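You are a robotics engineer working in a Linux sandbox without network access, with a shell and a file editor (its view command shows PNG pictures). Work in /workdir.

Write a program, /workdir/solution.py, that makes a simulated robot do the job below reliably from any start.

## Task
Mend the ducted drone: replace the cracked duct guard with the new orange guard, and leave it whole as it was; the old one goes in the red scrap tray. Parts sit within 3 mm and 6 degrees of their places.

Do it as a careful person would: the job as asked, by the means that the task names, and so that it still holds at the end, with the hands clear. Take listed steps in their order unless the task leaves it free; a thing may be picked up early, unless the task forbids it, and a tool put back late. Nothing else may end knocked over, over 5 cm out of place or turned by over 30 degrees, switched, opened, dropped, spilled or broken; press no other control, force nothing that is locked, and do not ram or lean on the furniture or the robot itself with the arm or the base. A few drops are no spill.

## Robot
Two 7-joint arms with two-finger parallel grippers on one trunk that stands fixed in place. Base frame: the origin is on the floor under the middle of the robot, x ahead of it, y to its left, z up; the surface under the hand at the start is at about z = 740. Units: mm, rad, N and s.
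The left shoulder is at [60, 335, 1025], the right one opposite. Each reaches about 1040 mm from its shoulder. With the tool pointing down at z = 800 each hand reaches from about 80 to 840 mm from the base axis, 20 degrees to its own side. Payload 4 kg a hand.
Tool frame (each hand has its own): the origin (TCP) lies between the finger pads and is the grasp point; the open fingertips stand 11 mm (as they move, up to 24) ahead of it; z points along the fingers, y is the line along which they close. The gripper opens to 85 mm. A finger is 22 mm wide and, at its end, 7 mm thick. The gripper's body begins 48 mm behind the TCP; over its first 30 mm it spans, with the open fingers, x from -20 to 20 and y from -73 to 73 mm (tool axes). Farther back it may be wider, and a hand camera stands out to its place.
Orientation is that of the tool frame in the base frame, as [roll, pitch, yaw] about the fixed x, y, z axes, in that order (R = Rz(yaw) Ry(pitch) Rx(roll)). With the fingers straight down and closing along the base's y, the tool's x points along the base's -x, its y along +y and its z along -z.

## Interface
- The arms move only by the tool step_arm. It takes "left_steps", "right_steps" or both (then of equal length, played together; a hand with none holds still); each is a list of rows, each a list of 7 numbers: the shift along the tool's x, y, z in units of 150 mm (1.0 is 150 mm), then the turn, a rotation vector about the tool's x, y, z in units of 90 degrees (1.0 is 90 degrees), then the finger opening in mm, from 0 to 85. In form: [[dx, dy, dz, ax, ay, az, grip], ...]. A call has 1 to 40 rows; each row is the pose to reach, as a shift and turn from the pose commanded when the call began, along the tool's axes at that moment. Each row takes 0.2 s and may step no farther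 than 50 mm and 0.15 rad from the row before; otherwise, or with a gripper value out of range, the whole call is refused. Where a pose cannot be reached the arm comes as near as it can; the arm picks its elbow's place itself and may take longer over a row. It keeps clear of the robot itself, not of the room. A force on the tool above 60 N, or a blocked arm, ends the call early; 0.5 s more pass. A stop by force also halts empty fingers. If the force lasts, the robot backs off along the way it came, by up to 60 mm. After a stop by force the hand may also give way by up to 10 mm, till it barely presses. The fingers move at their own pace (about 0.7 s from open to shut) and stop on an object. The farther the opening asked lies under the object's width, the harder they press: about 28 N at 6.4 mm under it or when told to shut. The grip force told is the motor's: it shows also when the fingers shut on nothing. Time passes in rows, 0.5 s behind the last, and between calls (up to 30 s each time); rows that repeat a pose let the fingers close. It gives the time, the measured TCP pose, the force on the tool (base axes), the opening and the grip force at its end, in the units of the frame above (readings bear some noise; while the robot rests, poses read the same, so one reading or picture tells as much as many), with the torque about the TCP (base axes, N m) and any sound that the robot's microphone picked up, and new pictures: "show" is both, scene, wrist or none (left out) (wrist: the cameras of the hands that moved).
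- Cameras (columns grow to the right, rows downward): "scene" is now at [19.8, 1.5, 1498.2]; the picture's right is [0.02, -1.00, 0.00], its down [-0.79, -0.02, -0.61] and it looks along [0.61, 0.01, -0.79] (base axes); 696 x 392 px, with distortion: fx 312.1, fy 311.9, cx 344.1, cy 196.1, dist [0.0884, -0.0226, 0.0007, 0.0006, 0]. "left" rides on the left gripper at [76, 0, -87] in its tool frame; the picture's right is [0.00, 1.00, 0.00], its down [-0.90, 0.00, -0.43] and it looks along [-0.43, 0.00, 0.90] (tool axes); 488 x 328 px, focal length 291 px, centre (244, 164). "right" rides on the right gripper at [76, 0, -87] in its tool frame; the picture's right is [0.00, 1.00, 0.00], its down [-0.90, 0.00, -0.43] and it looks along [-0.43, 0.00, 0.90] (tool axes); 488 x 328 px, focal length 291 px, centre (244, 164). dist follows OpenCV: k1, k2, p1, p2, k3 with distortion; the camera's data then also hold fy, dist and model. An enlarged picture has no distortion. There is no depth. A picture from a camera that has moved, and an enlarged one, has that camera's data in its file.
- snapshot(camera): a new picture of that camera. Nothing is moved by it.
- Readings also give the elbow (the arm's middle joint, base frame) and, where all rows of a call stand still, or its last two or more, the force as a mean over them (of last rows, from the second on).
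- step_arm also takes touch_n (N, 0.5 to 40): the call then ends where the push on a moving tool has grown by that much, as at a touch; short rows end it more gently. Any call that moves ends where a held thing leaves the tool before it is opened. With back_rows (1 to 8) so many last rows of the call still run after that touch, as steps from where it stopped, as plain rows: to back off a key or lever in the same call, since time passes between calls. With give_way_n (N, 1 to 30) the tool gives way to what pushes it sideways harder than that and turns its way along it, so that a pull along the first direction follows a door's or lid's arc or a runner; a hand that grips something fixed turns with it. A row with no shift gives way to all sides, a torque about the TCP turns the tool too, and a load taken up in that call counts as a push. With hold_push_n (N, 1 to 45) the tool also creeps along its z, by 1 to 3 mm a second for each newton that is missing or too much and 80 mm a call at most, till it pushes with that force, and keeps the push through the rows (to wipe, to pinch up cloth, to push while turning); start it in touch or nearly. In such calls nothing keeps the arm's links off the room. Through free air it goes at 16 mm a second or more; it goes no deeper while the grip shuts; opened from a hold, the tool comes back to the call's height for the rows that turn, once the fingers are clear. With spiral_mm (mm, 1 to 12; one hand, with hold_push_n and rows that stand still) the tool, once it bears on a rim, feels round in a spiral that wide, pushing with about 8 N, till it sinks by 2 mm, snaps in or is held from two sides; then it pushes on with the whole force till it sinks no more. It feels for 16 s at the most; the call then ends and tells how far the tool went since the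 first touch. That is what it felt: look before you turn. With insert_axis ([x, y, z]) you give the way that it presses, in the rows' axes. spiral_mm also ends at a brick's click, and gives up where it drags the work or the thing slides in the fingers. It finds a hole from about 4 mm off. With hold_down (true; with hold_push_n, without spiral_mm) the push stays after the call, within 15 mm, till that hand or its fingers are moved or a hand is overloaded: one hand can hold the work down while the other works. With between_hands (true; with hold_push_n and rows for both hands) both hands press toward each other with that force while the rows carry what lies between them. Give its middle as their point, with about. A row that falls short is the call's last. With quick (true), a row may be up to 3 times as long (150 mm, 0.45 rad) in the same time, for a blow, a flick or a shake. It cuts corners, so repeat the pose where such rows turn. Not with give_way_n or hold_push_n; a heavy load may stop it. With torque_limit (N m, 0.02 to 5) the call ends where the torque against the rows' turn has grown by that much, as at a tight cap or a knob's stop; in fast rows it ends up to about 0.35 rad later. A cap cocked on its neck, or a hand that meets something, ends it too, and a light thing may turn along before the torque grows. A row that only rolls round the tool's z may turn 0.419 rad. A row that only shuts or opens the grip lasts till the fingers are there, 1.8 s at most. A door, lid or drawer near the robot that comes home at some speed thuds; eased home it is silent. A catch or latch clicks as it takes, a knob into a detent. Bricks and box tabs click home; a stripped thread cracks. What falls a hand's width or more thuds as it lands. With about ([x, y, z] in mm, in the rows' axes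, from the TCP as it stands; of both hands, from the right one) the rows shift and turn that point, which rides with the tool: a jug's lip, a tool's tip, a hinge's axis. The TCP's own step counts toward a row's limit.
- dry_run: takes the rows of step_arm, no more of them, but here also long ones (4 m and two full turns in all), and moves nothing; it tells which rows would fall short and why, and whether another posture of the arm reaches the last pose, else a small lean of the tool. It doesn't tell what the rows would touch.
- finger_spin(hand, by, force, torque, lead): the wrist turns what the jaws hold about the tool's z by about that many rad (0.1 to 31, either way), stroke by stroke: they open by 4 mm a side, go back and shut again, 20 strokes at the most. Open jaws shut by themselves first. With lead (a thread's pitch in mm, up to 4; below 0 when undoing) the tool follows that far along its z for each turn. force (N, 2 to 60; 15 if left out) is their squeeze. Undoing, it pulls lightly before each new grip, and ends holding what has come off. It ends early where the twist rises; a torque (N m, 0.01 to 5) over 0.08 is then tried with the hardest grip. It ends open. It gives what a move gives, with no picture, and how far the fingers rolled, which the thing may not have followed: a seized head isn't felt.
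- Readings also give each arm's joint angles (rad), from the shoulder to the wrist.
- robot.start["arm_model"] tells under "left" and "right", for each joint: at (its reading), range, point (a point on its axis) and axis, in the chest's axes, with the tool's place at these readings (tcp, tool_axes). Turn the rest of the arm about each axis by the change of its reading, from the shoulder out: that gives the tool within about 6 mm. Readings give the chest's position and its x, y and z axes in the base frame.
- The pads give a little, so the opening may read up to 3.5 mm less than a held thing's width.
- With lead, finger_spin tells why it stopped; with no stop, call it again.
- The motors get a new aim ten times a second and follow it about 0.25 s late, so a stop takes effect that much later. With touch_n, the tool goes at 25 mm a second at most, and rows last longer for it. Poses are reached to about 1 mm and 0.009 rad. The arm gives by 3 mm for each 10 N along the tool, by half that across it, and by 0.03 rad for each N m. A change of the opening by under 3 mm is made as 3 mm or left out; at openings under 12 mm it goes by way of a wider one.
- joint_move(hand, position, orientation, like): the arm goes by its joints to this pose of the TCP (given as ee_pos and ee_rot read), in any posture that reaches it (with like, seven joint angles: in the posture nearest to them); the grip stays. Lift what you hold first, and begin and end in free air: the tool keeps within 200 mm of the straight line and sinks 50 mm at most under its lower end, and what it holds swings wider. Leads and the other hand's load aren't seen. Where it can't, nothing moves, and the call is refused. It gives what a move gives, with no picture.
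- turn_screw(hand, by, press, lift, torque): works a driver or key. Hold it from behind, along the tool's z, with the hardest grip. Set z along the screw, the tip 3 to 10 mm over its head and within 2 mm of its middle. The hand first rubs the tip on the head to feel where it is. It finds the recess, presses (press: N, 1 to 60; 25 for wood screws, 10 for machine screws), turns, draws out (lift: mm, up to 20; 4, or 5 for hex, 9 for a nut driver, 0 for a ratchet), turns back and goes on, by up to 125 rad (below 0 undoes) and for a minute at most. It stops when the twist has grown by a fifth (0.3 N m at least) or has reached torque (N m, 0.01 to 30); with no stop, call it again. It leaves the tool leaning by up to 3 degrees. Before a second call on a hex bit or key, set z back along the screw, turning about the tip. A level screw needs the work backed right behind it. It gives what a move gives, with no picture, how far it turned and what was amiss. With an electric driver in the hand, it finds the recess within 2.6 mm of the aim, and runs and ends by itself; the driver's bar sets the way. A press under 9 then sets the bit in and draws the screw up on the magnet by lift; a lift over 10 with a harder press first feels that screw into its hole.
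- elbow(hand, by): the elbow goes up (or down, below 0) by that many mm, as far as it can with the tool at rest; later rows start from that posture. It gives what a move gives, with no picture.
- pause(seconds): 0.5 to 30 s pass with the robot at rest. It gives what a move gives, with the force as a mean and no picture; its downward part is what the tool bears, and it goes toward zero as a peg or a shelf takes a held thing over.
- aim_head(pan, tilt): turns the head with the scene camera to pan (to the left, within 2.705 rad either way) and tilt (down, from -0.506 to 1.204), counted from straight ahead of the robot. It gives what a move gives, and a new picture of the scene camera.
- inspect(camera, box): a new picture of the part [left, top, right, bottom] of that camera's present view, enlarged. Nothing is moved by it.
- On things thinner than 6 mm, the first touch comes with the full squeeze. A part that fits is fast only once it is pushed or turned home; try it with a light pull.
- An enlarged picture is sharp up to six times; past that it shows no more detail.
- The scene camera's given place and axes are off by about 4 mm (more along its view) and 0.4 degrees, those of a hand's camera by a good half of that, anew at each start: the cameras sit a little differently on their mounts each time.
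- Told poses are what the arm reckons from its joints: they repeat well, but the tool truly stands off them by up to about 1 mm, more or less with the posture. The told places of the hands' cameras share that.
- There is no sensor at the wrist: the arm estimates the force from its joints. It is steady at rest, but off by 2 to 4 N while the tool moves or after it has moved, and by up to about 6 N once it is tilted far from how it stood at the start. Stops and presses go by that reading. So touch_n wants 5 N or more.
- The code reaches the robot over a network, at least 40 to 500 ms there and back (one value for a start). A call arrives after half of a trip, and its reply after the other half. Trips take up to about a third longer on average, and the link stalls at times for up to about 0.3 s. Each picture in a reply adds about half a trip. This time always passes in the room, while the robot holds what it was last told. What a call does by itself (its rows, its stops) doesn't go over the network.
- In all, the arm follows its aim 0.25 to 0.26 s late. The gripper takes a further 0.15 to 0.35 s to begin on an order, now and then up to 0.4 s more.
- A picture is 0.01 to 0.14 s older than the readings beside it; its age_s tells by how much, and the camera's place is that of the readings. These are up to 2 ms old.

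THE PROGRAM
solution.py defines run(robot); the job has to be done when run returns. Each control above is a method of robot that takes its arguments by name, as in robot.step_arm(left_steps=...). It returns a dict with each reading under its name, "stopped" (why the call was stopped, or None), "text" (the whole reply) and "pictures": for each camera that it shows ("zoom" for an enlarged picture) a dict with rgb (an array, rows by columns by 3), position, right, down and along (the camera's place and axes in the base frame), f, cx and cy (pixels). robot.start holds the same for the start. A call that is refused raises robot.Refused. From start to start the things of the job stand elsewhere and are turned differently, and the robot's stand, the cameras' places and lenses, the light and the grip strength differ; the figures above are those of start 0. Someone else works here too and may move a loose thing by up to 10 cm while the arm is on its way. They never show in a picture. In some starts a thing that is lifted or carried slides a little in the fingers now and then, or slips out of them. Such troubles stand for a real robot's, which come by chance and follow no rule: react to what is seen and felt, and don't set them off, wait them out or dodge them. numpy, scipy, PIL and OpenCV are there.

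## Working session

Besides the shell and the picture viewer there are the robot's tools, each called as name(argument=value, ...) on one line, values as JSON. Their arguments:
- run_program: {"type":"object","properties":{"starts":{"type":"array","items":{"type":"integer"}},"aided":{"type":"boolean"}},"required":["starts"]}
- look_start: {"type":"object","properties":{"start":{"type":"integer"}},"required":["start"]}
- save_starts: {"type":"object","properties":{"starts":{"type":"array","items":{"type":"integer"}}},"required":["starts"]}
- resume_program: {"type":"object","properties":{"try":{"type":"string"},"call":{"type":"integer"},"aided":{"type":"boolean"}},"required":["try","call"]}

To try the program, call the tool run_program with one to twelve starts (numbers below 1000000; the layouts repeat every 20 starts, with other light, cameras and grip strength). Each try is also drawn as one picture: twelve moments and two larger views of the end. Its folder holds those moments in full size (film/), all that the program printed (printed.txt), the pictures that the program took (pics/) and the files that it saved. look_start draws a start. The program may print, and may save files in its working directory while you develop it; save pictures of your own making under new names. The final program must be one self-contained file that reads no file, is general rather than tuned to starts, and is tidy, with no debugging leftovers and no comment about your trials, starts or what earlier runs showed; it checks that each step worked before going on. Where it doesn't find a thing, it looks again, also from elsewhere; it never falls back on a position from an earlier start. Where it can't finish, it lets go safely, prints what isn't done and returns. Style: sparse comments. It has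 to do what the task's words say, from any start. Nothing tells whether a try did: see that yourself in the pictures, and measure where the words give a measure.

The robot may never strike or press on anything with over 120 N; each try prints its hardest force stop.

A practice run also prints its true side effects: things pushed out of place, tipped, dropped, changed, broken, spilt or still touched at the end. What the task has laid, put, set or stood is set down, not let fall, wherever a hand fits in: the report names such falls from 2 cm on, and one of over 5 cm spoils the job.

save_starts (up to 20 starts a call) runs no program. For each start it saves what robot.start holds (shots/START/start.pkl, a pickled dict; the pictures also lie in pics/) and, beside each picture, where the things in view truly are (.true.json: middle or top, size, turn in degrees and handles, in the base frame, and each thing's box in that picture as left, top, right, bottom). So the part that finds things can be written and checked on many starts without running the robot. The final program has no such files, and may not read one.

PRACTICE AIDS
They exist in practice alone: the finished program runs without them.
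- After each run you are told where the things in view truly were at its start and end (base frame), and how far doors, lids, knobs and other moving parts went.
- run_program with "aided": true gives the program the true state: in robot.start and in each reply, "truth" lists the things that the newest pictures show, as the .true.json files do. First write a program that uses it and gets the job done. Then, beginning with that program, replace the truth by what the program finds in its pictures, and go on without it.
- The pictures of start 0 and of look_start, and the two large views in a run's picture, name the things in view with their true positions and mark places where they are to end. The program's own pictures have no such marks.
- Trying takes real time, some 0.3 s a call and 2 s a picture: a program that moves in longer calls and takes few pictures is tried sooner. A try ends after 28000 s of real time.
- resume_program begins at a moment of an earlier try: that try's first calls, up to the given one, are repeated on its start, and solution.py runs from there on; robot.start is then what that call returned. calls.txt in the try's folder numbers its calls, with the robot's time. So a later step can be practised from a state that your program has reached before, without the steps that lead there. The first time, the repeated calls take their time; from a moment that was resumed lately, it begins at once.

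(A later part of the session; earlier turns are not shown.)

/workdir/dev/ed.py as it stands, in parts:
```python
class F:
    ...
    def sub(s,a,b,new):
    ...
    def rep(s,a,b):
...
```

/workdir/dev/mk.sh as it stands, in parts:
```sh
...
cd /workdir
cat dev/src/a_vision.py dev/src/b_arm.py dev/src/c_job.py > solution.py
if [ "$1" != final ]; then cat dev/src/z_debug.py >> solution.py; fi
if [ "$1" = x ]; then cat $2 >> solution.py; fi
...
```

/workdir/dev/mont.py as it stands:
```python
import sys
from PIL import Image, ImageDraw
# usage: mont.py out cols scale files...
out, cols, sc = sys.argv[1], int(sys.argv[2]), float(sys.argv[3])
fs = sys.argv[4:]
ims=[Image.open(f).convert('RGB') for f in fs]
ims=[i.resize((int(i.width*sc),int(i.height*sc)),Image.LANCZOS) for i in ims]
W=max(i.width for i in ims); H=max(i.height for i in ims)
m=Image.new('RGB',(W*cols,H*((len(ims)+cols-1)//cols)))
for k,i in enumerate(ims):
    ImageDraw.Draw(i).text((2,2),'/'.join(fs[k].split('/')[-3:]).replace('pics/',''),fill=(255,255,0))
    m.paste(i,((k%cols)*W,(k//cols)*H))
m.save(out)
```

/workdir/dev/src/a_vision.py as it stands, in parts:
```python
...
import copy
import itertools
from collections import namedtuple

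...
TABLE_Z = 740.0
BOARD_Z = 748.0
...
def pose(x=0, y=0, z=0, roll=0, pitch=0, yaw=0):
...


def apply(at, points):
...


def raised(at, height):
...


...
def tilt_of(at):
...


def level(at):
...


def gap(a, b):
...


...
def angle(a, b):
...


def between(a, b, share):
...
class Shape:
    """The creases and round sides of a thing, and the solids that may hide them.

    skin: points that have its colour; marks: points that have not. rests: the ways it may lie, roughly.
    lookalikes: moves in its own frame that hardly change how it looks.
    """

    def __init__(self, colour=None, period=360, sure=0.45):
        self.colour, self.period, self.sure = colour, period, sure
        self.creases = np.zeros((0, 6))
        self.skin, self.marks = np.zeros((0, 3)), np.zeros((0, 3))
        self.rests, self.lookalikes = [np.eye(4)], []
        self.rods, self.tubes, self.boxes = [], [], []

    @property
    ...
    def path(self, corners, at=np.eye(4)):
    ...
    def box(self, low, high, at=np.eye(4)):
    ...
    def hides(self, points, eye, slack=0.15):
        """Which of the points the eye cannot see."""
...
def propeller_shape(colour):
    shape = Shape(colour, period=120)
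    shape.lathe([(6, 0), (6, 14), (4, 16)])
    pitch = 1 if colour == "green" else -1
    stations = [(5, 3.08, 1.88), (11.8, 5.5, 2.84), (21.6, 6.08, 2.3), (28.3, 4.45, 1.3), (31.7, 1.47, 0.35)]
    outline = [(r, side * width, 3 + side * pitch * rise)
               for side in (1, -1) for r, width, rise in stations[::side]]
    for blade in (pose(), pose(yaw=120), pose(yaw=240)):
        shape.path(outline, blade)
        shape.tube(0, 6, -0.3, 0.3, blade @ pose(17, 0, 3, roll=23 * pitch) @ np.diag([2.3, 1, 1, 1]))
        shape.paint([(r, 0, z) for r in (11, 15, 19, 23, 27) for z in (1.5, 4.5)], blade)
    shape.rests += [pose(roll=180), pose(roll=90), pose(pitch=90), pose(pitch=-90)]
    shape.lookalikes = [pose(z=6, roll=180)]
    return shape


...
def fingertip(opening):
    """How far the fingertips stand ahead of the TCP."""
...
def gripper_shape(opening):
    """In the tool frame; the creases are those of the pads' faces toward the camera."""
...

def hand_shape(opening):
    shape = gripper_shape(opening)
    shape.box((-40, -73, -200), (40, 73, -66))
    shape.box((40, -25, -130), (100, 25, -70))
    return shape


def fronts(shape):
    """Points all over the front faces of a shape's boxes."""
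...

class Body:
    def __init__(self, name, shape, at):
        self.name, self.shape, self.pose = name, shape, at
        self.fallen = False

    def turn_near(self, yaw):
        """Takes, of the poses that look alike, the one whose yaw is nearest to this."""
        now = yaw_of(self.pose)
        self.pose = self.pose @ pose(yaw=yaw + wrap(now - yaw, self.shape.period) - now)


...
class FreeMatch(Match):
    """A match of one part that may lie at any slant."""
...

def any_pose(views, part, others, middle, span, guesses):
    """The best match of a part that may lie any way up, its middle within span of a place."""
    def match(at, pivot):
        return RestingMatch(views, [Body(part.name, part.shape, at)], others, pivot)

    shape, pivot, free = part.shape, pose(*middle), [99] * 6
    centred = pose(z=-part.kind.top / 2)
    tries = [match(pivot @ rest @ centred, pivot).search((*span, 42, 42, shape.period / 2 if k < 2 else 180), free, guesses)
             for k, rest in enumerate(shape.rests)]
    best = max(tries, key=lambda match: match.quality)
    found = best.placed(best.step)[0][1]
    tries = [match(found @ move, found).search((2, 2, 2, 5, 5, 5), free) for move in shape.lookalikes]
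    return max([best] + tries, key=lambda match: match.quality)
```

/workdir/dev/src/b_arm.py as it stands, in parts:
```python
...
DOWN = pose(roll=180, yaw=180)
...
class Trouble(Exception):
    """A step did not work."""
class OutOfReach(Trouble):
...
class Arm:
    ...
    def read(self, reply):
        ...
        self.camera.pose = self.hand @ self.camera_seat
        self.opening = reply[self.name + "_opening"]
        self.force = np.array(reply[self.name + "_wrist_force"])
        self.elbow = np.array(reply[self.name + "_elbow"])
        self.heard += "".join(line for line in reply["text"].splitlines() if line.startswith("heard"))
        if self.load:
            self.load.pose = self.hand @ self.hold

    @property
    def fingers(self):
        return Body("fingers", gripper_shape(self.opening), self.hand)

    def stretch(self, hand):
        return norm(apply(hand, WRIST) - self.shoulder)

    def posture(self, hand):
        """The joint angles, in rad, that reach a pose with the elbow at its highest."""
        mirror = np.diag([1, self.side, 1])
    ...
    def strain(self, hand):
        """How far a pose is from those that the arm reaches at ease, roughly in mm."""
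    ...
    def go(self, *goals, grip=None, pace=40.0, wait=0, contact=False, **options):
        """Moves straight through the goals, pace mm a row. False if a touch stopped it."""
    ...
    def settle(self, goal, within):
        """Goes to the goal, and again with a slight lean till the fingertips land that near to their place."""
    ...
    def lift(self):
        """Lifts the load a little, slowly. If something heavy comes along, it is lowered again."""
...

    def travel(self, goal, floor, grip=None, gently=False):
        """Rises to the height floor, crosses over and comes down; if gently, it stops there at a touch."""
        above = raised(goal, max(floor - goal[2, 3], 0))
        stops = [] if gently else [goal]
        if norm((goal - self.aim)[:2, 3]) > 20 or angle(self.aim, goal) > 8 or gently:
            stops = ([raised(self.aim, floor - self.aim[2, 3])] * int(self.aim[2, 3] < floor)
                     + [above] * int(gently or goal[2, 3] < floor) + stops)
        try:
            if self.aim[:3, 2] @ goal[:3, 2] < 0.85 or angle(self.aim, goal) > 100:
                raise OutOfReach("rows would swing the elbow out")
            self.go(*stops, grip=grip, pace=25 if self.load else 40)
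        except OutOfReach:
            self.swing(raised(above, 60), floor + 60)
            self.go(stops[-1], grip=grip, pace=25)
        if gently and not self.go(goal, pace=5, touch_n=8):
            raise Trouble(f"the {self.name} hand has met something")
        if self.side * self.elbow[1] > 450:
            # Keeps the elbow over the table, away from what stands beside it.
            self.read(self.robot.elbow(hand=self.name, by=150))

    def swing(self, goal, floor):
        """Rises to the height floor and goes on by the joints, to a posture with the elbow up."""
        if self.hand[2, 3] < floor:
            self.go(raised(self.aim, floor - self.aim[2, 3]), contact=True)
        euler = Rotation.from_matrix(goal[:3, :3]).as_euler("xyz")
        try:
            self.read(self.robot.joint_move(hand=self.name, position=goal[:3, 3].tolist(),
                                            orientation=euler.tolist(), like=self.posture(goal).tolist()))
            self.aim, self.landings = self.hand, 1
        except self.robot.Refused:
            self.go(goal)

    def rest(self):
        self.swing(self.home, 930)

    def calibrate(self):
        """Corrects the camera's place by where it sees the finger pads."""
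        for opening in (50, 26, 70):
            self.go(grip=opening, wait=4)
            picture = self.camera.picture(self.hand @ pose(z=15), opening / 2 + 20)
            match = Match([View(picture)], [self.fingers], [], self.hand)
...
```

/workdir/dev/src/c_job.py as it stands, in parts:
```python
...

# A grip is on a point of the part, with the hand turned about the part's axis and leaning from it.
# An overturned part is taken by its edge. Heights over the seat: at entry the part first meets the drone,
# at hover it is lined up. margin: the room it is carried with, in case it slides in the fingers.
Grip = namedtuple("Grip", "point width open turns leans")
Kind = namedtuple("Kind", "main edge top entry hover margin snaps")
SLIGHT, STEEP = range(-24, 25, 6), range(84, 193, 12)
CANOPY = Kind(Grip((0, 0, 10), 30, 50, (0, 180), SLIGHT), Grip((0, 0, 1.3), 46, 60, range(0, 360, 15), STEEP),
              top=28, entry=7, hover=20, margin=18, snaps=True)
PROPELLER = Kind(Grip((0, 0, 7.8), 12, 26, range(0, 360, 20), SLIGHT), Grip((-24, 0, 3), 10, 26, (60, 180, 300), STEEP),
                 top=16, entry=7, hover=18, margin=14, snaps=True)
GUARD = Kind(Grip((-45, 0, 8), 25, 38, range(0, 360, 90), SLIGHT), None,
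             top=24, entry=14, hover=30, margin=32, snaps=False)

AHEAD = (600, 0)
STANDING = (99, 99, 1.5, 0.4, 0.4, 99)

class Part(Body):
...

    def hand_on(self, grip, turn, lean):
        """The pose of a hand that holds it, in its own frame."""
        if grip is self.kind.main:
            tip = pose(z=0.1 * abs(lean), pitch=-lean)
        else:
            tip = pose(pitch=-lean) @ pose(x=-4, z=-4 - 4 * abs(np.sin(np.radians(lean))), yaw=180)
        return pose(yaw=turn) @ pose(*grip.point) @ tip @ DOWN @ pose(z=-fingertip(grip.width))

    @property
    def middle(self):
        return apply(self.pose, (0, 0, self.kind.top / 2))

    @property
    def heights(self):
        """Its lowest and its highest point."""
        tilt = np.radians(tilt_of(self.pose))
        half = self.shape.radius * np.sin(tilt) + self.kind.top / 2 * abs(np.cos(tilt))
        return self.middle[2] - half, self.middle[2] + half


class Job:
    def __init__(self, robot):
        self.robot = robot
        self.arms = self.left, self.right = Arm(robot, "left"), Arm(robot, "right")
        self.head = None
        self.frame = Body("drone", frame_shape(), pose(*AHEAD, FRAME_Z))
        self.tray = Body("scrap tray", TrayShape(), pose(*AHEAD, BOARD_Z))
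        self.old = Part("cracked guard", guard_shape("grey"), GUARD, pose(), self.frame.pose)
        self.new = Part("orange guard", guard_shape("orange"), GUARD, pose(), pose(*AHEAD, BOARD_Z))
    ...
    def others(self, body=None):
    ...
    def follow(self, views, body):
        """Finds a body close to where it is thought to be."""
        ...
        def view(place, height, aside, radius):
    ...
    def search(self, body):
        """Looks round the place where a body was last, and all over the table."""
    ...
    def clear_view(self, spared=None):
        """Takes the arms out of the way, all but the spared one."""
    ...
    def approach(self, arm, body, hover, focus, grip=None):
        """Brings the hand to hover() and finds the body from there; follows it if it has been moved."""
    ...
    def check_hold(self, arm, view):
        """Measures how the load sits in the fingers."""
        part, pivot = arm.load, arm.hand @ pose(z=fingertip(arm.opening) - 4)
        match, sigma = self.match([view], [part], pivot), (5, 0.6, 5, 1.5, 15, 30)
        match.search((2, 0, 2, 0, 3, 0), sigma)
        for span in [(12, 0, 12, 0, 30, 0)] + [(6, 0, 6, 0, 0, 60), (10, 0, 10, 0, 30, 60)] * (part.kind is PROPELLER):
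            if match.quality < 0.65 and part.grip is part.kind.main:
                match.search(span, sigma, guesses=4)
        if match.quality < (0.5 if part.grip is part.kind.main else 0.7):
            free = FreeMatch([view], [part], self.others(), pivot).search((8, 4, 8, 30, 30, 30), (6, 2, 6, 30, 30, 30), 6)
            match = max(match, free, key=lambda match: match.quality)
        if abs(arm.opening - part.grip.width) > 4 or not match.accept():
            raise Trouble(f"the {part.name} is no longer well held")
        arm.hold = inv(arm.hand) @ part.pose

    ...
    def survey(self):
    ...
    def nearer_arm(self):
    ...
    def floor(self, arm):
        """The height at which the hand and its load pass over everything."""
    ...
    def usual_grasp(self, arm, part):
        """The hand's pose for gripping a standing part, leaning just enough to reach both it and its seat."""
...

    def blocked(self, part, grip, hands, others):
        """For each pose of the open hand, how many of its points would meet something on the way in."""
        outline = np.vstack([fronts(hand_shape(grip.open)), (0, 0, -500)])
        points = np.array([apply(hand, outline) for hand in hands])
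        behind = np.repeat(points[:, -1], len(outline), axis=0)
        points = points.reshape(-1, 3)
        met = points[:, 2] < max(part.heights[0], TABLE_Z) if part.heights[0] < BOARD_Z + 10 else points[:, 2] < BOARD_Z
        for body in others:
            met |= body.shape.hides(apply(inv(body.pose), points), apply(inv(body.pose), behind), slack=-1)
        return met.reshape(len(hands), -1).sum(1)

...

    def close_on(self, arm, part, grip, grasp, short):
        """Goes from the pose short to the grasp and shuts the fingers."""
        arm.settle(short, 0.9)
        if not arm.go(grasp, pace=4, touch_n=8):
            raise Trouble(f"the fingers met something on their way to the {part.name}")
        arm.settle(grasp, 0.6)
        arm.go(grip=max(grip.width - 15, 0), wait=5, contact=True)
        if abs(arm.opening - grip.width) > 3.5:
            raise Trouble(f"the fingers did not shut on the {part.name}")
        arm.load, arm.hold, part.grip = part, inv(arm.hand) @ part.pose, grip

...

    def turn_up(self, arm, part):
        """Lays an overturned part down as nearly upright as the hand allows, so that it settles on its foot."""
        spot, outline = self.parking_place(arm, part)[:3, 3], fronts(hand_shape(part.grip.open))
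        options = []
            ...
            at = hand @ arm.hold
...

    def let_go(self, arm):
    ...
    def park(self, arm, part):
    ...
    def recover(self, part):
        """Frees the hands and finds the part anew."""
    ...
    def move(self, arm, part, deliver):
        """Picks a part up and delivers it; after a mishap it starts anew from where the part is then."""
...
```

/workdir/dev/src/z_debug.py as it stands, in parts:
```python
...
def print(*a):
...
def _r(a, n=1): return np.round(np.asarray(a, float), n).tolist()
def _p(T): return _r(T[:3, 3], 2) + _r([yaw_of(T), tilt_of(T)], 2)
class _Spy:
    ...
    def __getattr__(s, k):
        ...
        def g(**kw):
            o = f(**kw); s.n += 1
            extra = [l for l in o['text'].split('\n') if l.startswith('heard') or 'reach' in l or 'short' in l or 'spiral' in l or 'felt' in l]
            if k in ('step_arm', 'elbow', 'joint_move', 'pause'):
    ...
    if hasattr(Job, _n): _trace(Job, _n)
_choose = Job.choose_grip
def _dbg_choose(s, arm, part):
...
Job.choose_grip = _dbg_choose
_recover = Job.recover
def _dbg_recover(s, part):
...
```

```bash
cd /workdir && python - <<'E'
import sys; sys.path.insert(0,'dev')
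from ed import F
with F('z_debug.py') as f:
    f.rep("            o = f(**kw); s.n += 1\n","""            try: o = f(**kw)
            except s.Refused as e:
                print('REFUSED', k, {a: _r(b, 2) if a != 'hand' else b for a, b in kw.items() if 'steps' not in a}, str(e)[:300]); raise
            s.n += 1
""")
with F('b_arm.py') as f:
    f.sub("    def travel(self","    def rest(self","""    def travel(self, goal, floor, grip=None, gently=False):
        \"\"\"Rises to the height floor, crosses over and comes down; if gently, it stops there at a touch.\"\"\"
        above = raised(goal, max(floor - goal[2, 3], 0))
        stops = [] if gently else [goal]
        if norm((goal - self.aim)[:2, 3]) > 20 or angle(self.aim, goal) > 8 or gently:
            stops = ([raised(self.aim, floor - self.aim[2, 3])] * int(self.aim[2, 3] < floor)
                     + [above] * int(gently or goal[2, 3] < floor) + stops)
        try:
            self.check_turn(goal)
            self.go(*stops, grip=grip, pace=25 if self.load else 40)
        except OutOfReach:
            self.swing(raised(above, 60), floor + 60)
            self.go(stops[-1], grip=grip, pace=25)
        if gently and not self.go(goal, pace=5, touch_n=8):
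            raise Trouble(f"the {self.name} hand has met something")
        self.tuck()

    def check_turn(self, goal):
        if self.aim[:3, 2] @ goal[:3, 2] < 0.85 or angle(self.aim, goal) > 100:
            raise OutOfReach("so wide a turn would swing the elbow out")

    def tuck(self):
        \"\"\"Keeps the elbow over the table, away from what stands beside it.\"\"\"
        if self.side * self.elbow[1] > 450:
            self.read(self.robot.elbow(hand=self.name, by=150))

    def swing(self, goal, floor):
        \"\"\"Rises to the height floor and goes on by the joints, to a posture with the elbow up.\"\"\"
        if self.hand[2, 3] < floor:
            self.go(raised(self.aim, floor - self.aim[2, 3]), contact=True)
        euler = Rotation.from_matrix(goal[:3, :3]).as_euler("xyz")
        try:
            self.read(self.robot.joint_move(hand=self.name, position=goal[:3, 3].tolist(),
                                            orientation=euler.tolist(), like=self.posture(goal).tolist()))
            self.aim, self.landings = self.hand, 1
        except self.robot.Refused:
            start, count = self.aim, int(angle(self.aim, goal) / 15) + 1
            for k in range(count):
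                self.go(between(start, goal, (k + 1) / count))
                self.tuck()

""")
with F('c_job.py') as f:
    f.sub("# A grip is on a point","AHEAD = ",'''# A grip is on a point of the part, with the hand turned about the part's axis and leaning from it.
# An overturned part is taken by its edge; a propeller's blade then twists till it lies flat between the pads.
# Heights over the seat: at entry the part first meets the drone, at hover it is lined up.
# margin: the room it is carried with, in case it slides in the fingers.
Grip = namedtuple("Grip", "point width open turns leans")
Kind = namedtuple("Kind", "main edge top entry hover margin snaps")
SLIGHT, STEEP = range(-24, 25, 6), range(84, 229, 12)
CANOPY = Kind(Grip((0, 0, 10), 30, 50, (0, 180), SLIGHT), Grip((0, 0, 1.3), 46, 60, range(0, 360, 15), STEEP),
              top=28, entry=7, hover=20, margin=18, snaps=True)
PROPELLER = Kind(Grip((0, 0, 7.8), 12, 26, range(0, 360, 20), SLIGHT), Grip((-22, 0, 3), 1, 24, (60, 180, 300), STEEP),
                 top=16, entry=7, hover=18, margin=14, snaps=True)
GUARD = Kind(Grip((-45, 0, 8), 25, 38, range(0, 360, 90), SLIGHT), None,
             top=24, entry=14, hover=30, margin=32, snaps=False)

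''')
    f.sub("    def hand_on(self, grip","    @property\n    def middle",'''    def hand_on(self, grip, turn, lean):
        """The pose of a hand that holds it, in its own frame."""
        tip = pose(z=0.1 * abs(lean) * (grip is self.kind.main), pitch=-lean)
        return pose(yaw=turn) @ pose(*grip.point) @ tip @ DOWN @ pose(z=-fingertip(grip.width))

    def holds(self):
        """All ways to grip it as it lies: the grip, the hand's pose in its frame, and how insecure that is."""
        main, edge = self.kind.main, self.kind.edge
        for turn, lean in itertools.product(main.turns, main.leans):
            yield main, self.hand_on(main, turn, lean), abs(lean)
        if edge:
            outline, ground = fronts(hand_shape(edge.open)), self.heights[0] + 3
            for turn, lean, flip in itertools.product(edge.turns, edge.leans, (0, 180)):
                hand = self.hand_on(edge, turn, lean) @ pose(yaw=flip)
                depth = np.clip(apply(self.pose @ hand, outline)[:, 2].min() - ground, 3, 22)
                yield edge, hand @ pose(z=depth), 60 + 6 * max(10 - depth, 0)

    def twists(self):
        """The ways it may turn, in its own frame, as the fingers shut on it."""
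        if self.grip is not PROPELLER.edge:
            return [np.eye(4)]
        blades = [pose(z=3, yaw=yaw) for yaw in (0, 120, 240)]
        return [blade @ pose(roll=roll) @ inv(blade) for blade in blades for roll in (67, -67)]

''')
    f.sub('''        tilt = np.radians(tilt_of(self.pose))''','class Job:','''        heights = apply(self.pose, np.vstack([self.shape.creases[:, :3], self.shape.skin]))[:, 2]
        return heights.min(), heights.max()


''')
    f.sub("    def blocked(self, part","    def close_on(",'''    def blocked(self, part, grip, hands):
        """For each pose of the open hand, how many of its points would meet something on the way in."""
        outline = np.vstack([fronts(hand_shape(grip.open)), (0, 0, -500)])
        points = np.array([apply(hand, outline) for hand in hands])
        behind = np.repeat(points[:, -1], len(outline), axis=0)
        points = points.reshape(-1, 3)
        met = points[:, 2] < np.clip(part.heights[0], TABLE_Z, BOARD_Z)
        for body in self.parts + [self.frame, self.tray]:
            if body is not part:
                met |= body.shape.hides(apply(inv(body.pose), points), apply(inv(body.pose), behind), slack=-1)
        return met.reshape(len(hands), -1).sum(1)

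    def choose_grip(self, arm, part):
        """Of all grips on a fallen part, the one that keeps the hand most upright and clear of other things."""
        options = []
        for grip, hold, cost in part.holds():
            hand = part.pose @ hold
            tilt = tilt_of(hand @ DOWN)
            if tilt < 60:
                options.append((cost + 0.3 * tilt + 3 * max(tilt - 24, 0) + 0.15 * angle(hand, arm.home)
                                + max(arm.strain(hand), arm.strain(raised(hand, 80)))
                                + 25 * sum(angle(hand, tried) < 20 and gap(hand, tried) < 15 for tried in part.tried)
                                + 20 * np.sqrt(self.blocked(part, grip, [hand])[0]), grip, hold))
        cost, grip, hold = min(options, key=lambda option: option[0], default=(np.inf, None, None))
        if cost > 240:
            raise Trouble(f"the {part.name} lies where no hand gets at it")
        part.grip = grip
        part.tried.append(part.pose @ hold)
        return hold

''')
E
grep -n "def close_on" -A45 dev/src/c_job.py | head -5
```

```text
346:    def close_on(self, arm, part, grip, grasp, short):
347-        """Goes from the pose short to the grasp and shuts the fingers."""
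348-        arm.settle(short, 0.9)
349-        if not arm.go(grasp, pace=4, touch_n=8):
350-            raise Trouble(f"the fingers met something on their way to the {part.name}")
```

```bash
cd /workdir/runs/024_start43 && python ../../dev/mont.py /tmp/t.png 1 0.55 seq0.png seq1.png seq2.png
```

```text
(no output)
```

View /tmp/t.png

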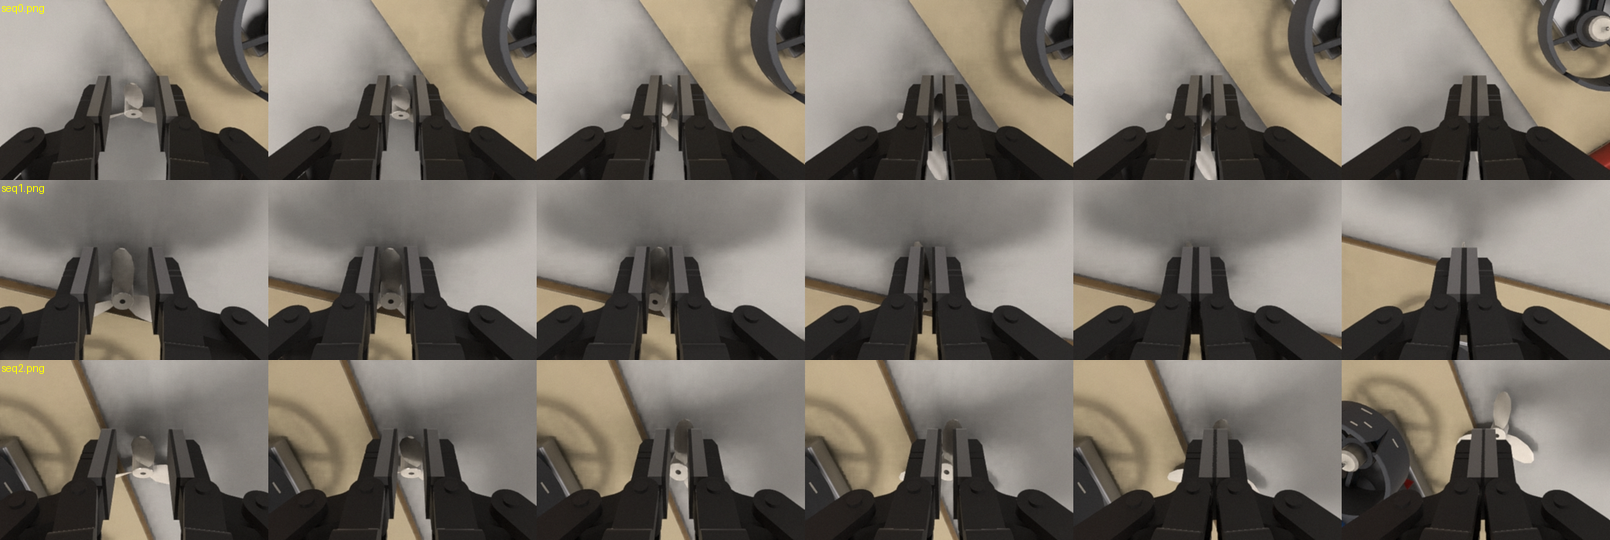

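```bash
cd /workdir && python - <<'E'
import sys; sys.path.insert(0,'dev')
from ed import F
with F('a_vision.py') as f:
    f.rep("import itertools\n","import functools\nimport itertools\n")
    f.sub("def hand_shape(opening):","class Body:",'''@functools.cache
def hand_outline(opening):
    """Points all over those faces of the fingers, the gripper's body and its camera that go ahead."""
    shape = gripper_shape(opening)
    shape.box((-40, -73, -200), (40, 73, -66))
    shape.box((40, -25, -130), (100, 25, -70))
    return np.vstack([apply(inv(to_local), [(x, y, high[2]) for x in np.linspace(low[0], high[0], 5)
                                            for y in np.linspace(low[1], high[1], 4 + int((high - low)[1] / 15))])
                      for to_local, low, high in shape.boxes])


''')
    f.rep('''    lookalikes: moves in its own frame that hardly change how it looks.
''','''    lookalikes: moves in its own frame that hardly change how it looks.
    twist: how far it turns about an edge that is pinched.
''')
    f.rep("self.rests, self.lookalikes = [np.eye(4)], []","self.rests, self.lookalikes, self.twist = [np.eye(4)], [], 0")
    f.rep("    shape.lookalikes = [pose(z=6, roll=180)]\n","    shape.lookalikes, shape.twist = [pose(z=6, roll=180)], -67 * pitch\n")
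with F('c_job.py') as f:
    f.rep("range(84, 229, 12)","range(84, 277, 12)")
    f.sub("    def holds(self):","    @property\n    def middle",'''    def holds(self):
        """All ways to grip it as it lies, each with a cost for being insecure."""
        main, edge = self.kind.main, self.kind.edge
        for turn, lean in itertools.product(main.turns, main.leans):
            yield abs(lean), Hold(main, self.hand_on(main, turn, lean), np.eye(4))
        for turn, lean in itertools.product(edge.turns, edge.leans) if edge else ():
            hand, pinched = self.hand_on(edge, turn, lean), pose(yaw=turn) @ pose(*edge.point)
            depth = np.clip(apply(self.pose @ hand, hand_outline(edge.open))[:, 2].min() - self.heights[0] - 3, 3, 22)
            twist = pinched @ pose(roll=self.shape.twist) @ inv(pinched)
            yield 60 + 6 * max(10 - depth, 0), Hold(edge, hand @ pose(z=depth), twist)

''')
    f.rep('SLIGHT, STEEP =','Hold = namedtuple("Hold", "grip hand twist")\nSLIGHT, STEEP =')
    f.sub("    def blocked(self, part","    def turn_up(",'''    def blocked(self, part, hold):
        """How many points of the open hand would meet something on their way in."""
        hand = part.pose @ hold.hand
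        points = apply(hand, hand_outline(hold.grip.open))
        met = points[:, 2] < np.clip(part.heights[0], TABLE_Z, BOARD_Z)
        for body in self.parts + [self.frame, self.tray]:
            if body is not part and gap(body.pose, part.pose) < body.shape.radius + 110:
                back = inv(body.pose)
                met |= body.shape.hides(apply(back, points), apply(back @ hand, (0, 0, -500)), slack=-1)
        return met.sum()

    def choose_hold(self, arm, part):
        """Of all holds on a fallen part, the one that keeps the hand most upright and clear of other things."""
        best, least = None, 240
        for cost, hold in part.holds():
            hand = part.pose @ hold.hand
            tilt = tilt_of(hand @ DOWN)
            cost += 0.3 * tilt + 3 * max(tilt - 24, 0) + 0.15 * angle(hand, arm.home)
            cost += 25 * sum(angle(hand, tried) < 20 and gap(hand, tried) < 15 for tried in part.tried)
            if cost < least:
                cost += max(arm.strain(hand), arm.strain(raised(hand, 80))) + 20 * np.sqrt(self.blocked(part, hold))
                best, least = (hold, cost) if cost < least else (best, least)
        if not best:
            raise Trouble(f"the {part.name} lies where no hand gets at it")
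        part.tried.append(part.pose @ best.hand)
        return best

    def close_on(self, arm, part, grip, grasp, short):
        """Goes from the pose short to the grasp and shuts the fingers."""
        arm.settle(short, 0.9)
        if arm.go(grasp, pace=4, touch_n=8):
            arm.settle(grasp, 0.6)
        elif grip is part.kind.edge and gap(arm.hand, grasp) < 4:
            arm.go(arm.aim @ pose(z=-2), contact=True)
        else:
            raise Trouble(f"the fingers met something on their way to the {part.name}")
        arm.go(grip=max(grip.width - 15, 0), wait=5, contact=True)
        if grip is part.kind.main and abs(arm.opening - grip.width) > 3.5:
            raise Trouble(f"the fingers did not shut on the {part.name}")
        arm.load, arm.hold, part.grip = part, inv(arm.hand) @ part.pose, grip

    def pick(self, arm, part):
        grip = part.kind.main
        clear = part.kind.top - grip.point[2] + 3
        self.approach(arm, part, lambda: raised(self.usual_grasp(arm, part), clear + 15),
                      lambda: [(part.pose, part.shape.radius + 22)], grip=grip.open)
        grasp = self.usual_grasp(arm, part)
        self.close_on(arm, part, grip, grasp, raised(grasp, clear))
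        if part not in self.seated:
            part.depot = level(part.pose)
            return
        self.seated.remove(part)
        if not arm.lift():
            self.seated.append(part)
            raise Trouble(f"the {part.name} does not come off")

    def pick_fallen(self, arm, part):
        hold = self.choose_hold(arm, part)
        self.clear_view(arm)
        arm.travel(part.pose @ hold.hand @ pose(z=-50), self.floor(arm) + 15, hold.grip.open, gently=True)
        if not self.follow([arm.camera.view(part.pose, part.shape.radius + 15)], part):
            raise Trouble(f"the {part.name} does not lie as it seemed to")
        self.close_on(arm, part, hold.grip, part.pose @ hold.hand, part.pose @ hold.hand @ pose(z=-40))
        arm.hold = arm.hold @ hold.twist
        if not arm.lift():
            self.let_go(arm)
            raise Trouble(f"the {part.name} is caught")
        self.check_hold(arm, arm.camera.view(part.pose, part.shape.radius + 10))
        part.fallen = False

''')
    f.rep("fronts(hand_shape(part.grip.open))","hand_outline(part.grip.open)")
    f.rep('''            free = FreeMatch([view], [part], self.others(), pivot).search((8, 4, 8, 30, 30, 30), (6, 2, 6, 30, 30, 30), 6)
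            match = max(match, free, key=lambda match: match.quality)
''','''            free = FreeMatch([view], [part], self.others(), pivot)
            match = max(match, free.search((10, 4, 12, 30, 35, 30), (6, 2, 6, 30, 30, 30), guesses=6), key=quality_of)
''')
    f.rep('''                   key=lambda match: match.quality)''','''                   key=quality_of)''')
with F('a_vision.py') as f:
    f.rep("key=lambda match: match.quality","key=quality_of")
    f.rep("def any_pose(","def quality_of(match):\n    return match.quality\n\n\ndef any_pose(")
with F('z_debug.py') as f:
    f.sub("_choose = Job.choose_grip","_recover = ",'''_choose = Job.choose_hold
def _dbg_choose(s, arm, part):
    t = _time.time(); h = _choose(s, arm, part); at = part.pose @ h.hand
    print('   grip', 'edge' if h.grip is part.kind.edge else 'main', _p(at @ DOWN), 'part', _p(part.pose), 'blocked', s.blocked(part, h), '%.1fs' % (_time.time() - t)); return h
Job.choose_hold = _dbg_choose
''')
E
python --version
cat > dev/x_flip.py <<'E'

# ---- experiment: overturn small parts in a clear place and right them again
def _tumble(s, arm, part, rng):
    x, y = s.frame.pose[:2, 3]
    tilt = rng.uniform(85, 110) if part.kind is PROPELLER else rng.uniform(65, 105)
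    hand = pose(x - 200, y - 10 * arm.side, 0, yaw=75 * arm.side) @ pose(pitch=tilt) @ DOWN @ pose(yaw=rng.choice([0, 30, -30, 60, -60]))
    hand = raised(hand, 810 + 5.5 * max(tilt - 80, 0))
    arm.swing(pose(x - 200, y, 960, yaw=75 * arm.side) @ DOWN, 930)
    arm.swing(raised(hand, 960 - hand[2, 3]), 930); arm.go(hand, contact=True)
    arm.load = None; arm.go(grip=70, wait=3, contact=True); arm.go(raised(arm.aim, 60), contact=True); arm.rest()
    part.pose = pose(x - 200, y, 745); print('DROP', part.name, tilt)
def _mend(s):
    s.survey(); arm = s.nearer_arm(); rng = np.random.default_rng(int(s.robot.start['pictures']['scene']['f'] * 1000))
    part = [p for p in s.parts if p.kind is PROPELLER][rng.integers(4)] if rng.random() < PCAN else s.parts[2]
    n = [0]
    def deliver(arm, part):
        if n[0] < 3:
            n[0] += 1; _tumble(s, arm, part, rng); raise Trouble('drop')
        s.park(arm, part)
    for k in range(3):
        try:
            s.move(arm, part, deliver)
            if n[0] >= 3: break
        except Trouble as e: print('Not done', e); s.recover(part)
    s.move(arm, part, s.fit)
    return []
Job.mend = _mend
E
(echo "PCAN=0.6"; cat dev/x_flip.py) > /tmp/x.py; dev/mk.sh x /tmp/x.py
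```

```text
Python 3.13.15
1493 solution.py
```

run_program(starts=[40,42,43,45], aided=true)

```text
start 40: the program ran to its end; ended at 623 s after 148 calls; force stops 0; side effects: d canopy is still touched; picture: runs/025_start40/film.png
truly, at the start (base frame, mm): orange guard middle [664.0, 227.0, 760.0], turned -121.0 degrees; green propeller middle [615.0, -62.0, 803.0], turned -90.0 degrees; white propeller middle [615.0, 28.0, 803.0], turned -90.0 degrees; green propeller middle [525.0, 28.0, 803.0], turned -90.0 degrees; white propeller middle [525.0, -62.0, 803.0], turned -90.0 degrees; blue camera canopy middle [570.0, -10.0, 815.0], turned -90.0 degrees; cracked duct guard middle [570.0, -10.0, 793.0], turned -90.0 degrees; red scrap tray top [575.0, -260.0, 752.0], turned -90.0 degrees; red scrap tray middle [575.0, -260.0, 759.0], turned -90.0 degrees; ducted drone middle [570.0, -10.0, 778.0], turned -90.0 degrees; beige repair board middle [605.0, -10.0, 744.0], turned -90.0 degrees
truly, at the end (base frame, mm): orange guard middle [664.0, 227.0, 760.0], turned -121.0 degrees; green propeller middle [615.0, -62.0, 803.0], turned -90.0 degrees; white propeller middle [615.0, 28.0, 803.0], turned -90.0 degrees; green propeller middle [525.0, 28.0, 803.0], turned -90.0 degrees; white propeller middle [525.0, -62.0, 803.0], turned -90.0 degrees; blue camera canopy middle [30.0, 86.0, 754.0], turned 2.0 degrees; cracked duct guard middle [570.0, -10.0, 793.0], turned -90.0 degrees; red scrap tray top [575.0, -260.0, 752.0], turned -90.0 degrees; red scrap tray middle [575.0, -260.0, 759.0], turned -90.0 degrees; green swab tube middle [425.0, 705.0, 780.0], turned -90.0 degrees; blue spray bottle middle [425.0, 770.0,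 787.0], turned -90.0 degrees
Not done
Not done, as the left arm does not reach far enough. Still to do: put the cracked guard in

start 42: the program ran to its end; ended at 1510 s after 414 calls; force stops 0; side effects: none; picture: runs/025_start42/film.png
truly, at the start (base frame, mm): orange guard middle [590.0, 238.0, 760.0], turned 159.0 degrees; green propeller middle [715.0, -112.0, 803.0], turned -90.0 degrees; white propeller middle [715.0, -22.0, 803.0], turned -90.0 degrees; green propeller middle [625.0, -22.0, 803.0], turned -90.0 degrees; white propeller middle [625.0, -112.0, 803.0], turned -90.0 degrees; blue camera canopy middle [670.0, -60.0, 815.0], turned -90.0 degrees; cracked duct guard middle [670.0, -60.0, 793.0], turned -90.0 degrees; red scrap tray top [675.0, -310.0, 752.0], turned -90.0 degrees; ducted drone middle [670.0, -60.0, 778.0], turned -90.0 degrees; beige repair board middle [705.0, -60.0, 744.0], turned -90.0 degrees; red scrap tray middle [675.0, -310.0, 759.0], turned -90.0 degrees
truly, at the end (base frame, mm): orange guard middle [590.0, 238.0, 760.0], turned 159.0 degrees; green propeller middle [715.0, -112.0, 803.0], turned -90.0 degrees; green propeller middle [625.0, -22.0, 803.0], turned -90.0 degrees; white propeller middle [625.0, -112.0, 803.0], turned -90.0 degrees; blue camera canopy middle [670.0, -60.0, 815.0], turned -90.0 degrees; cracked duct guard middle [670.0, -60.0, 793.0], turned -90.0 degrees; red scrap tray middle [675.0, -310.0, 759.0], turned -90.0 degrees; ducted drone middle [670.0, -60.0, 778.0], turned -90.0 degrees; beige repair board middle [705.0, -60.0, 744.0], turned -90.0 degrees; green swab tube middle [525.0, 655.0, 780.0], turned -90.0 degrees; blue spray bottle middle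 [525.0, 720.0, 787.0], turned -90.0 degrees
Not done
Not done
Not done, as the right arm was stopped: stopped in row 5 (right hand): the arm was blocked
The right hand is not clear, as the right arm was stopped: stopped in row 2 (right hand):

start 43: the program ran to its end; ended at 3074 s after 1018 calls; force stops 0; side effects: none; picture: runs/025_start43/film.png
truly, at the start (base frame, mm): orange guard middle [465.0, 342.0, 760.0], turned -153.0 degrees; green propeller middle [615.0, 38.0, 803.0], turned -90.0 degrees; white propeller middle [615.0, 128.0, 803.0], turned -90.0 degrees; green propeller middle [525.0, 128.0, 803.0], turned -90.0 degrees; white propeller middle [525.0, 38.0, 803.0], turned -90.0 degrees; blue camera canopy middle [570.0, 90.0, 815.0], turned -90.0 degrees; cracked duct guard middle [570.0, 90.0, 793.0], turned -90.0 degrees; red scrap tray top [575.0, -160.0, 752.0], turned -90.0 degrees; red scrap tray middle [575.0, -160.0, 759.0], turned -90.0 degrees; ducted drone middle [570.0, 90.0, 778.0], turned -90.0 degrees; beige repair board middle [605.0, 90.0, 744.0], turned -90.0 degrees
truly, at the end (base frame, mm): orange guard middle [465.0, 342.0, 760.0], turned -153.0 degrees; green propeller middle [351.0, 123.0, 748.0], turned -133.0 degrees; white propeller middle [615.0, 128.0, 803.0], turned -90.0 degrees; green propeller middle [525.0, 128.0, 803.0], turned -90.0 degrees; white propeller middle [525.0, 38.0, 803.0], turned -90.0 degrees; blue camera canopy middle [570.0, 90.0, 815.0], turned -90.0 degrees; cracked duct guard middle [570.0, 90.0, 793.0], turned -90.0 degrees; red scrap tray top [575.0, -160.0, 752.0], turned -90.0 degrees; red scrap tray middle [575.0, -160.0, 759.0], turned -90.0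 degrees; ducted drone middle [570.0, 90.0, 778.0], turned -90.0 degrees; beige repair board middle [605.0, 90.0, 744.0], turned -90.0 degrees
Not done
Not done
Not done
Not done, as the green propeller could not be brought to its place. Still to do: put the c

start 45: the program crashed; ended at 1313 s after 374 calls; force stops 0; side effects: d canopy is still touched; picture: runs/025_start45/film.png
truly, at the start (base frame, mm): orange guard middle [591.0, 230.0, 760.0], turned -49.0 degrees; green propeller middle [715.0, -62.0, 803.0], turned -90.0 degrees; white propeller middle [715.0, 28.0, 803.0], turned -90.0 degrees; green propeller middle [625.0, 28.0, 803.0], turned -90.0 degrees; white propeller middle [625.0, -62.0, 803.0], turned -90.0 degrees; blue camera canopy middle [670.0, -10.0, 815.0], turned -90.0 degrees; cracked duct guard middle [670.0, -10.0, 793.0], turned -90.0 degrees; red scrap tray top [675.0, -260.0, 752.0], turned -90.0 degrees; red scrap tray middle [675.0, -260.0, 759.0], turned -90.0 degrees; ducted drone middle [670.0, -10.0, 778.0], turned -90.0 degrees; beige repair board middle [705.0, -10.0, 744.0], turned -90.0 degrees
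truly, at the end (base frame, mm): orange guard middle [591.0, 230.0, 760.0], turned -49.0 degrees; green propeller middle [715.0, -61.0, 803.0], turned -90.0 degrees; white propeller middle [715.0, 29.0, 803.0], turned -90.0 degrees; green propeller middle [625.0, 29.0, 803.0], turned -90.0 degrees; white propeller middle [625.0, -61.0, 803.0], turned -90.0 degrees; blue camera canopy middle [592.0, -107.0, 783.0], turned 40.0 degrees; cracked duct guard middle [670.0, -9.0, 793.0], turned -90.0 degrees; red scrap tray top [675.0, -260.0, 752.0], turned -90.0 degrees; ducted drone middle [670.0, -9.0, 778.0], turned -90.0 degrees; beige repair board middle [705.0, -10.0, 744.0], turned -90.0 degrees; red scrap tray middle [675.0, -260.0, 759.0], turned -90.0 degrees; green swab tube middle [525.0, 705.0, 780.0], turned -90.0 degrees; drone leaflet middle [982.0, 115.0, 873.0], turned -94.0 degrees
Not done
Traceback (most recent call last):
  File "solution.py", line 1464, in run
    try: _run(_Spy(robot))
         ~~~~^^^^^^^^^^^^^
  File "solution.py", line 1364, in run
    for part in job.mend():
                ~~~~~~~~^^
  File "solution.py", line 1488, in _mend
    s.move(arm, part, deliver)
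    ~~~~~~^^^^^^^^^^^^^^^^^^^^
  File "solution.py", line 1337, in move
    self.turn_up(arm, part)
    ~~~~~~~~~~~~^^^^^^^^^^^
  File "solution.py", line 1444, in g
    try: return f(s, *a, **k)
                ~^^^^^^^^^^^^
  File "solution.py", line 1204, in turn_up
    hand = min(options, key=lambda option: option[0])[1]
           ~~~^^^^^^^^^^^^^^^^^^^^^^^^^^^^^^^^^^^^^^^
ValueError: min() iterable argument is empty
```

```bash
cd /workdir; cat > dev/brief.py <<'E'
import sys,re
f='runs/%s/log.txt'%sys.argv[1]; a=int(sys.argv[2]) if len(sys.argv)>2 else 0; b=int(sys.argv[3]) if len(sys.argv)>3 else 10**9
out=[]
for l in open(f).read().split('\n'):
    if l.startswith('== recover'):
        t=eval(l[l.index('['):]); t=sorted({(tuple(int(v) for v in c),int(y),int(k)) for c,z,y,k in t}); out.append('rec %s'%[x for x in t if x[2]>0 or x[0][2]!=803])
    elif l.startswith('DROP') or l.startswith('Not') or l.startswith('== turn_up') or l.startswith('== put_aside'): out.append(l[:60])
    elif l.startswith('REFUSED'): out.append('   REF '+l[l.index('}')+1:][:110])
    elif l.startswith('   grip'): out.append(re.sub(r'\.\d+','',l))
    elif l.startswith('Once more') and 'as drop' not in l: out.append('   ! '+l[14:120])
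    elif l.startswith('== peer'): out.append('   peer')
s='\n'.join(out[a:b]).replace('\n   peer',' peer'); print(s)
E
for s in 40 43; do echo "--- $s"; python dev/brief.py 025_start$s 0 45; done
```

```text
--- 40
DROP canopy 88.14013155893876
rec [((30, 86, 754), 2, 180)] peer peer peer peer peer peer peer peer
   ! the canopy is not to be seen
rec [((30, 86, 754), 2, 180)] peer peer
   REF  it found no way there; nothing moved
   ! the left arm does not reach far enough
rec [((30, 86, 754), 2, 180)] peer peer
   REF  it found no way there; nothing moved
   ! the left arm does not reach far enough
rec [((30, 86, 754), 2, 180)] peer peer
   REF  it found no way there; nothing moved
   ! the left arm does not reach far enough
rec [((30, 86, 754), 2, 180)] peer peer
   REF  it found no way there; nothing moved
   ! the left arm does not reach far enough
rec [((30, 86, 754), 2, 180)] peer peer
   REF  it found no way there; nothing moved
   ! the left arm does not reach far enough
rec [((30, 86, 754), 2, 180)] peer peer
   REF  it found no way there; nothing moved
   ! the left arm does not reach far enough
rec [((30, 86, 754), 2, 180)] peer peer
   REF  it found no way there; nothing moved
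--- 43
   REF  it found no way there; nothing moved
DROP green propeller 98.56195880233244
rec [((392, 60, 753), -84, 137)] peer
   grip edge [392, 53, 768, -86, 5] part [390, 71, 753, 26, 136] blocked 0 0s
   ! the green propeller is no longer well held
rec [((393, 60, 776), -85, 141)]
== put_aside left green propeller peer
   grip edge [379, 119, 767, -0, 4] part [361, 118, 752, 112, 136] blocked 0 0s
   ! the green propeller is no longer well held
rec [((372, 119, 775), 1, 137)]
== put_aside left green propeller peer
   grip edge [376, 120, 768, -0, 19] part [359, 119, 753, 112, 136] blocked 0 0s
== turn_up left green propeller
   REF  it found no way there; nothing moved
   ! the left arm does not reach far enough
rec [((373, 119, 933), -106, 97)]
== put_aside left green propeller
   REF  it found no way there; nothing moved peer
   grip edge [348, 134, 768, 103, 5] part [353, 117, 753, -142, 136] blocked 0 0s
   ! the green propeller is no longer well held
rec [((360, 121, 769), -8, 137)]
== put_aside left green propeller peer
   grip edge [379, 119, 769, -0, 28] part [359, 119, 753, 113, 136] blocked 0 0s
   ! the green propeller is no longer well held
rec [((362, 113, 768), -113, 139)]
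== put_aside left green propeller peer
   grip edge [406, 121, 764, 4, 0] part [384, 120, 754, 4, 179] blocked 0 0s
   ! the green propeller does not lie as it seemed to
rec [((337, 154, 748), -116, 180)] peer
   grip edge [361, 162, 764, 4, 0] part [339, 160, 755, 4, 179] blocked 0 0s
== turn_up left green propeller
rec [((397, 95, 746), 72, 137)] peer peer peer peer
   grip edge [381, 87, 769, -175, 5] part [399, 89, 754, -173, 136] blocked 0 0s
   ! the green propeller is no longer well held
```

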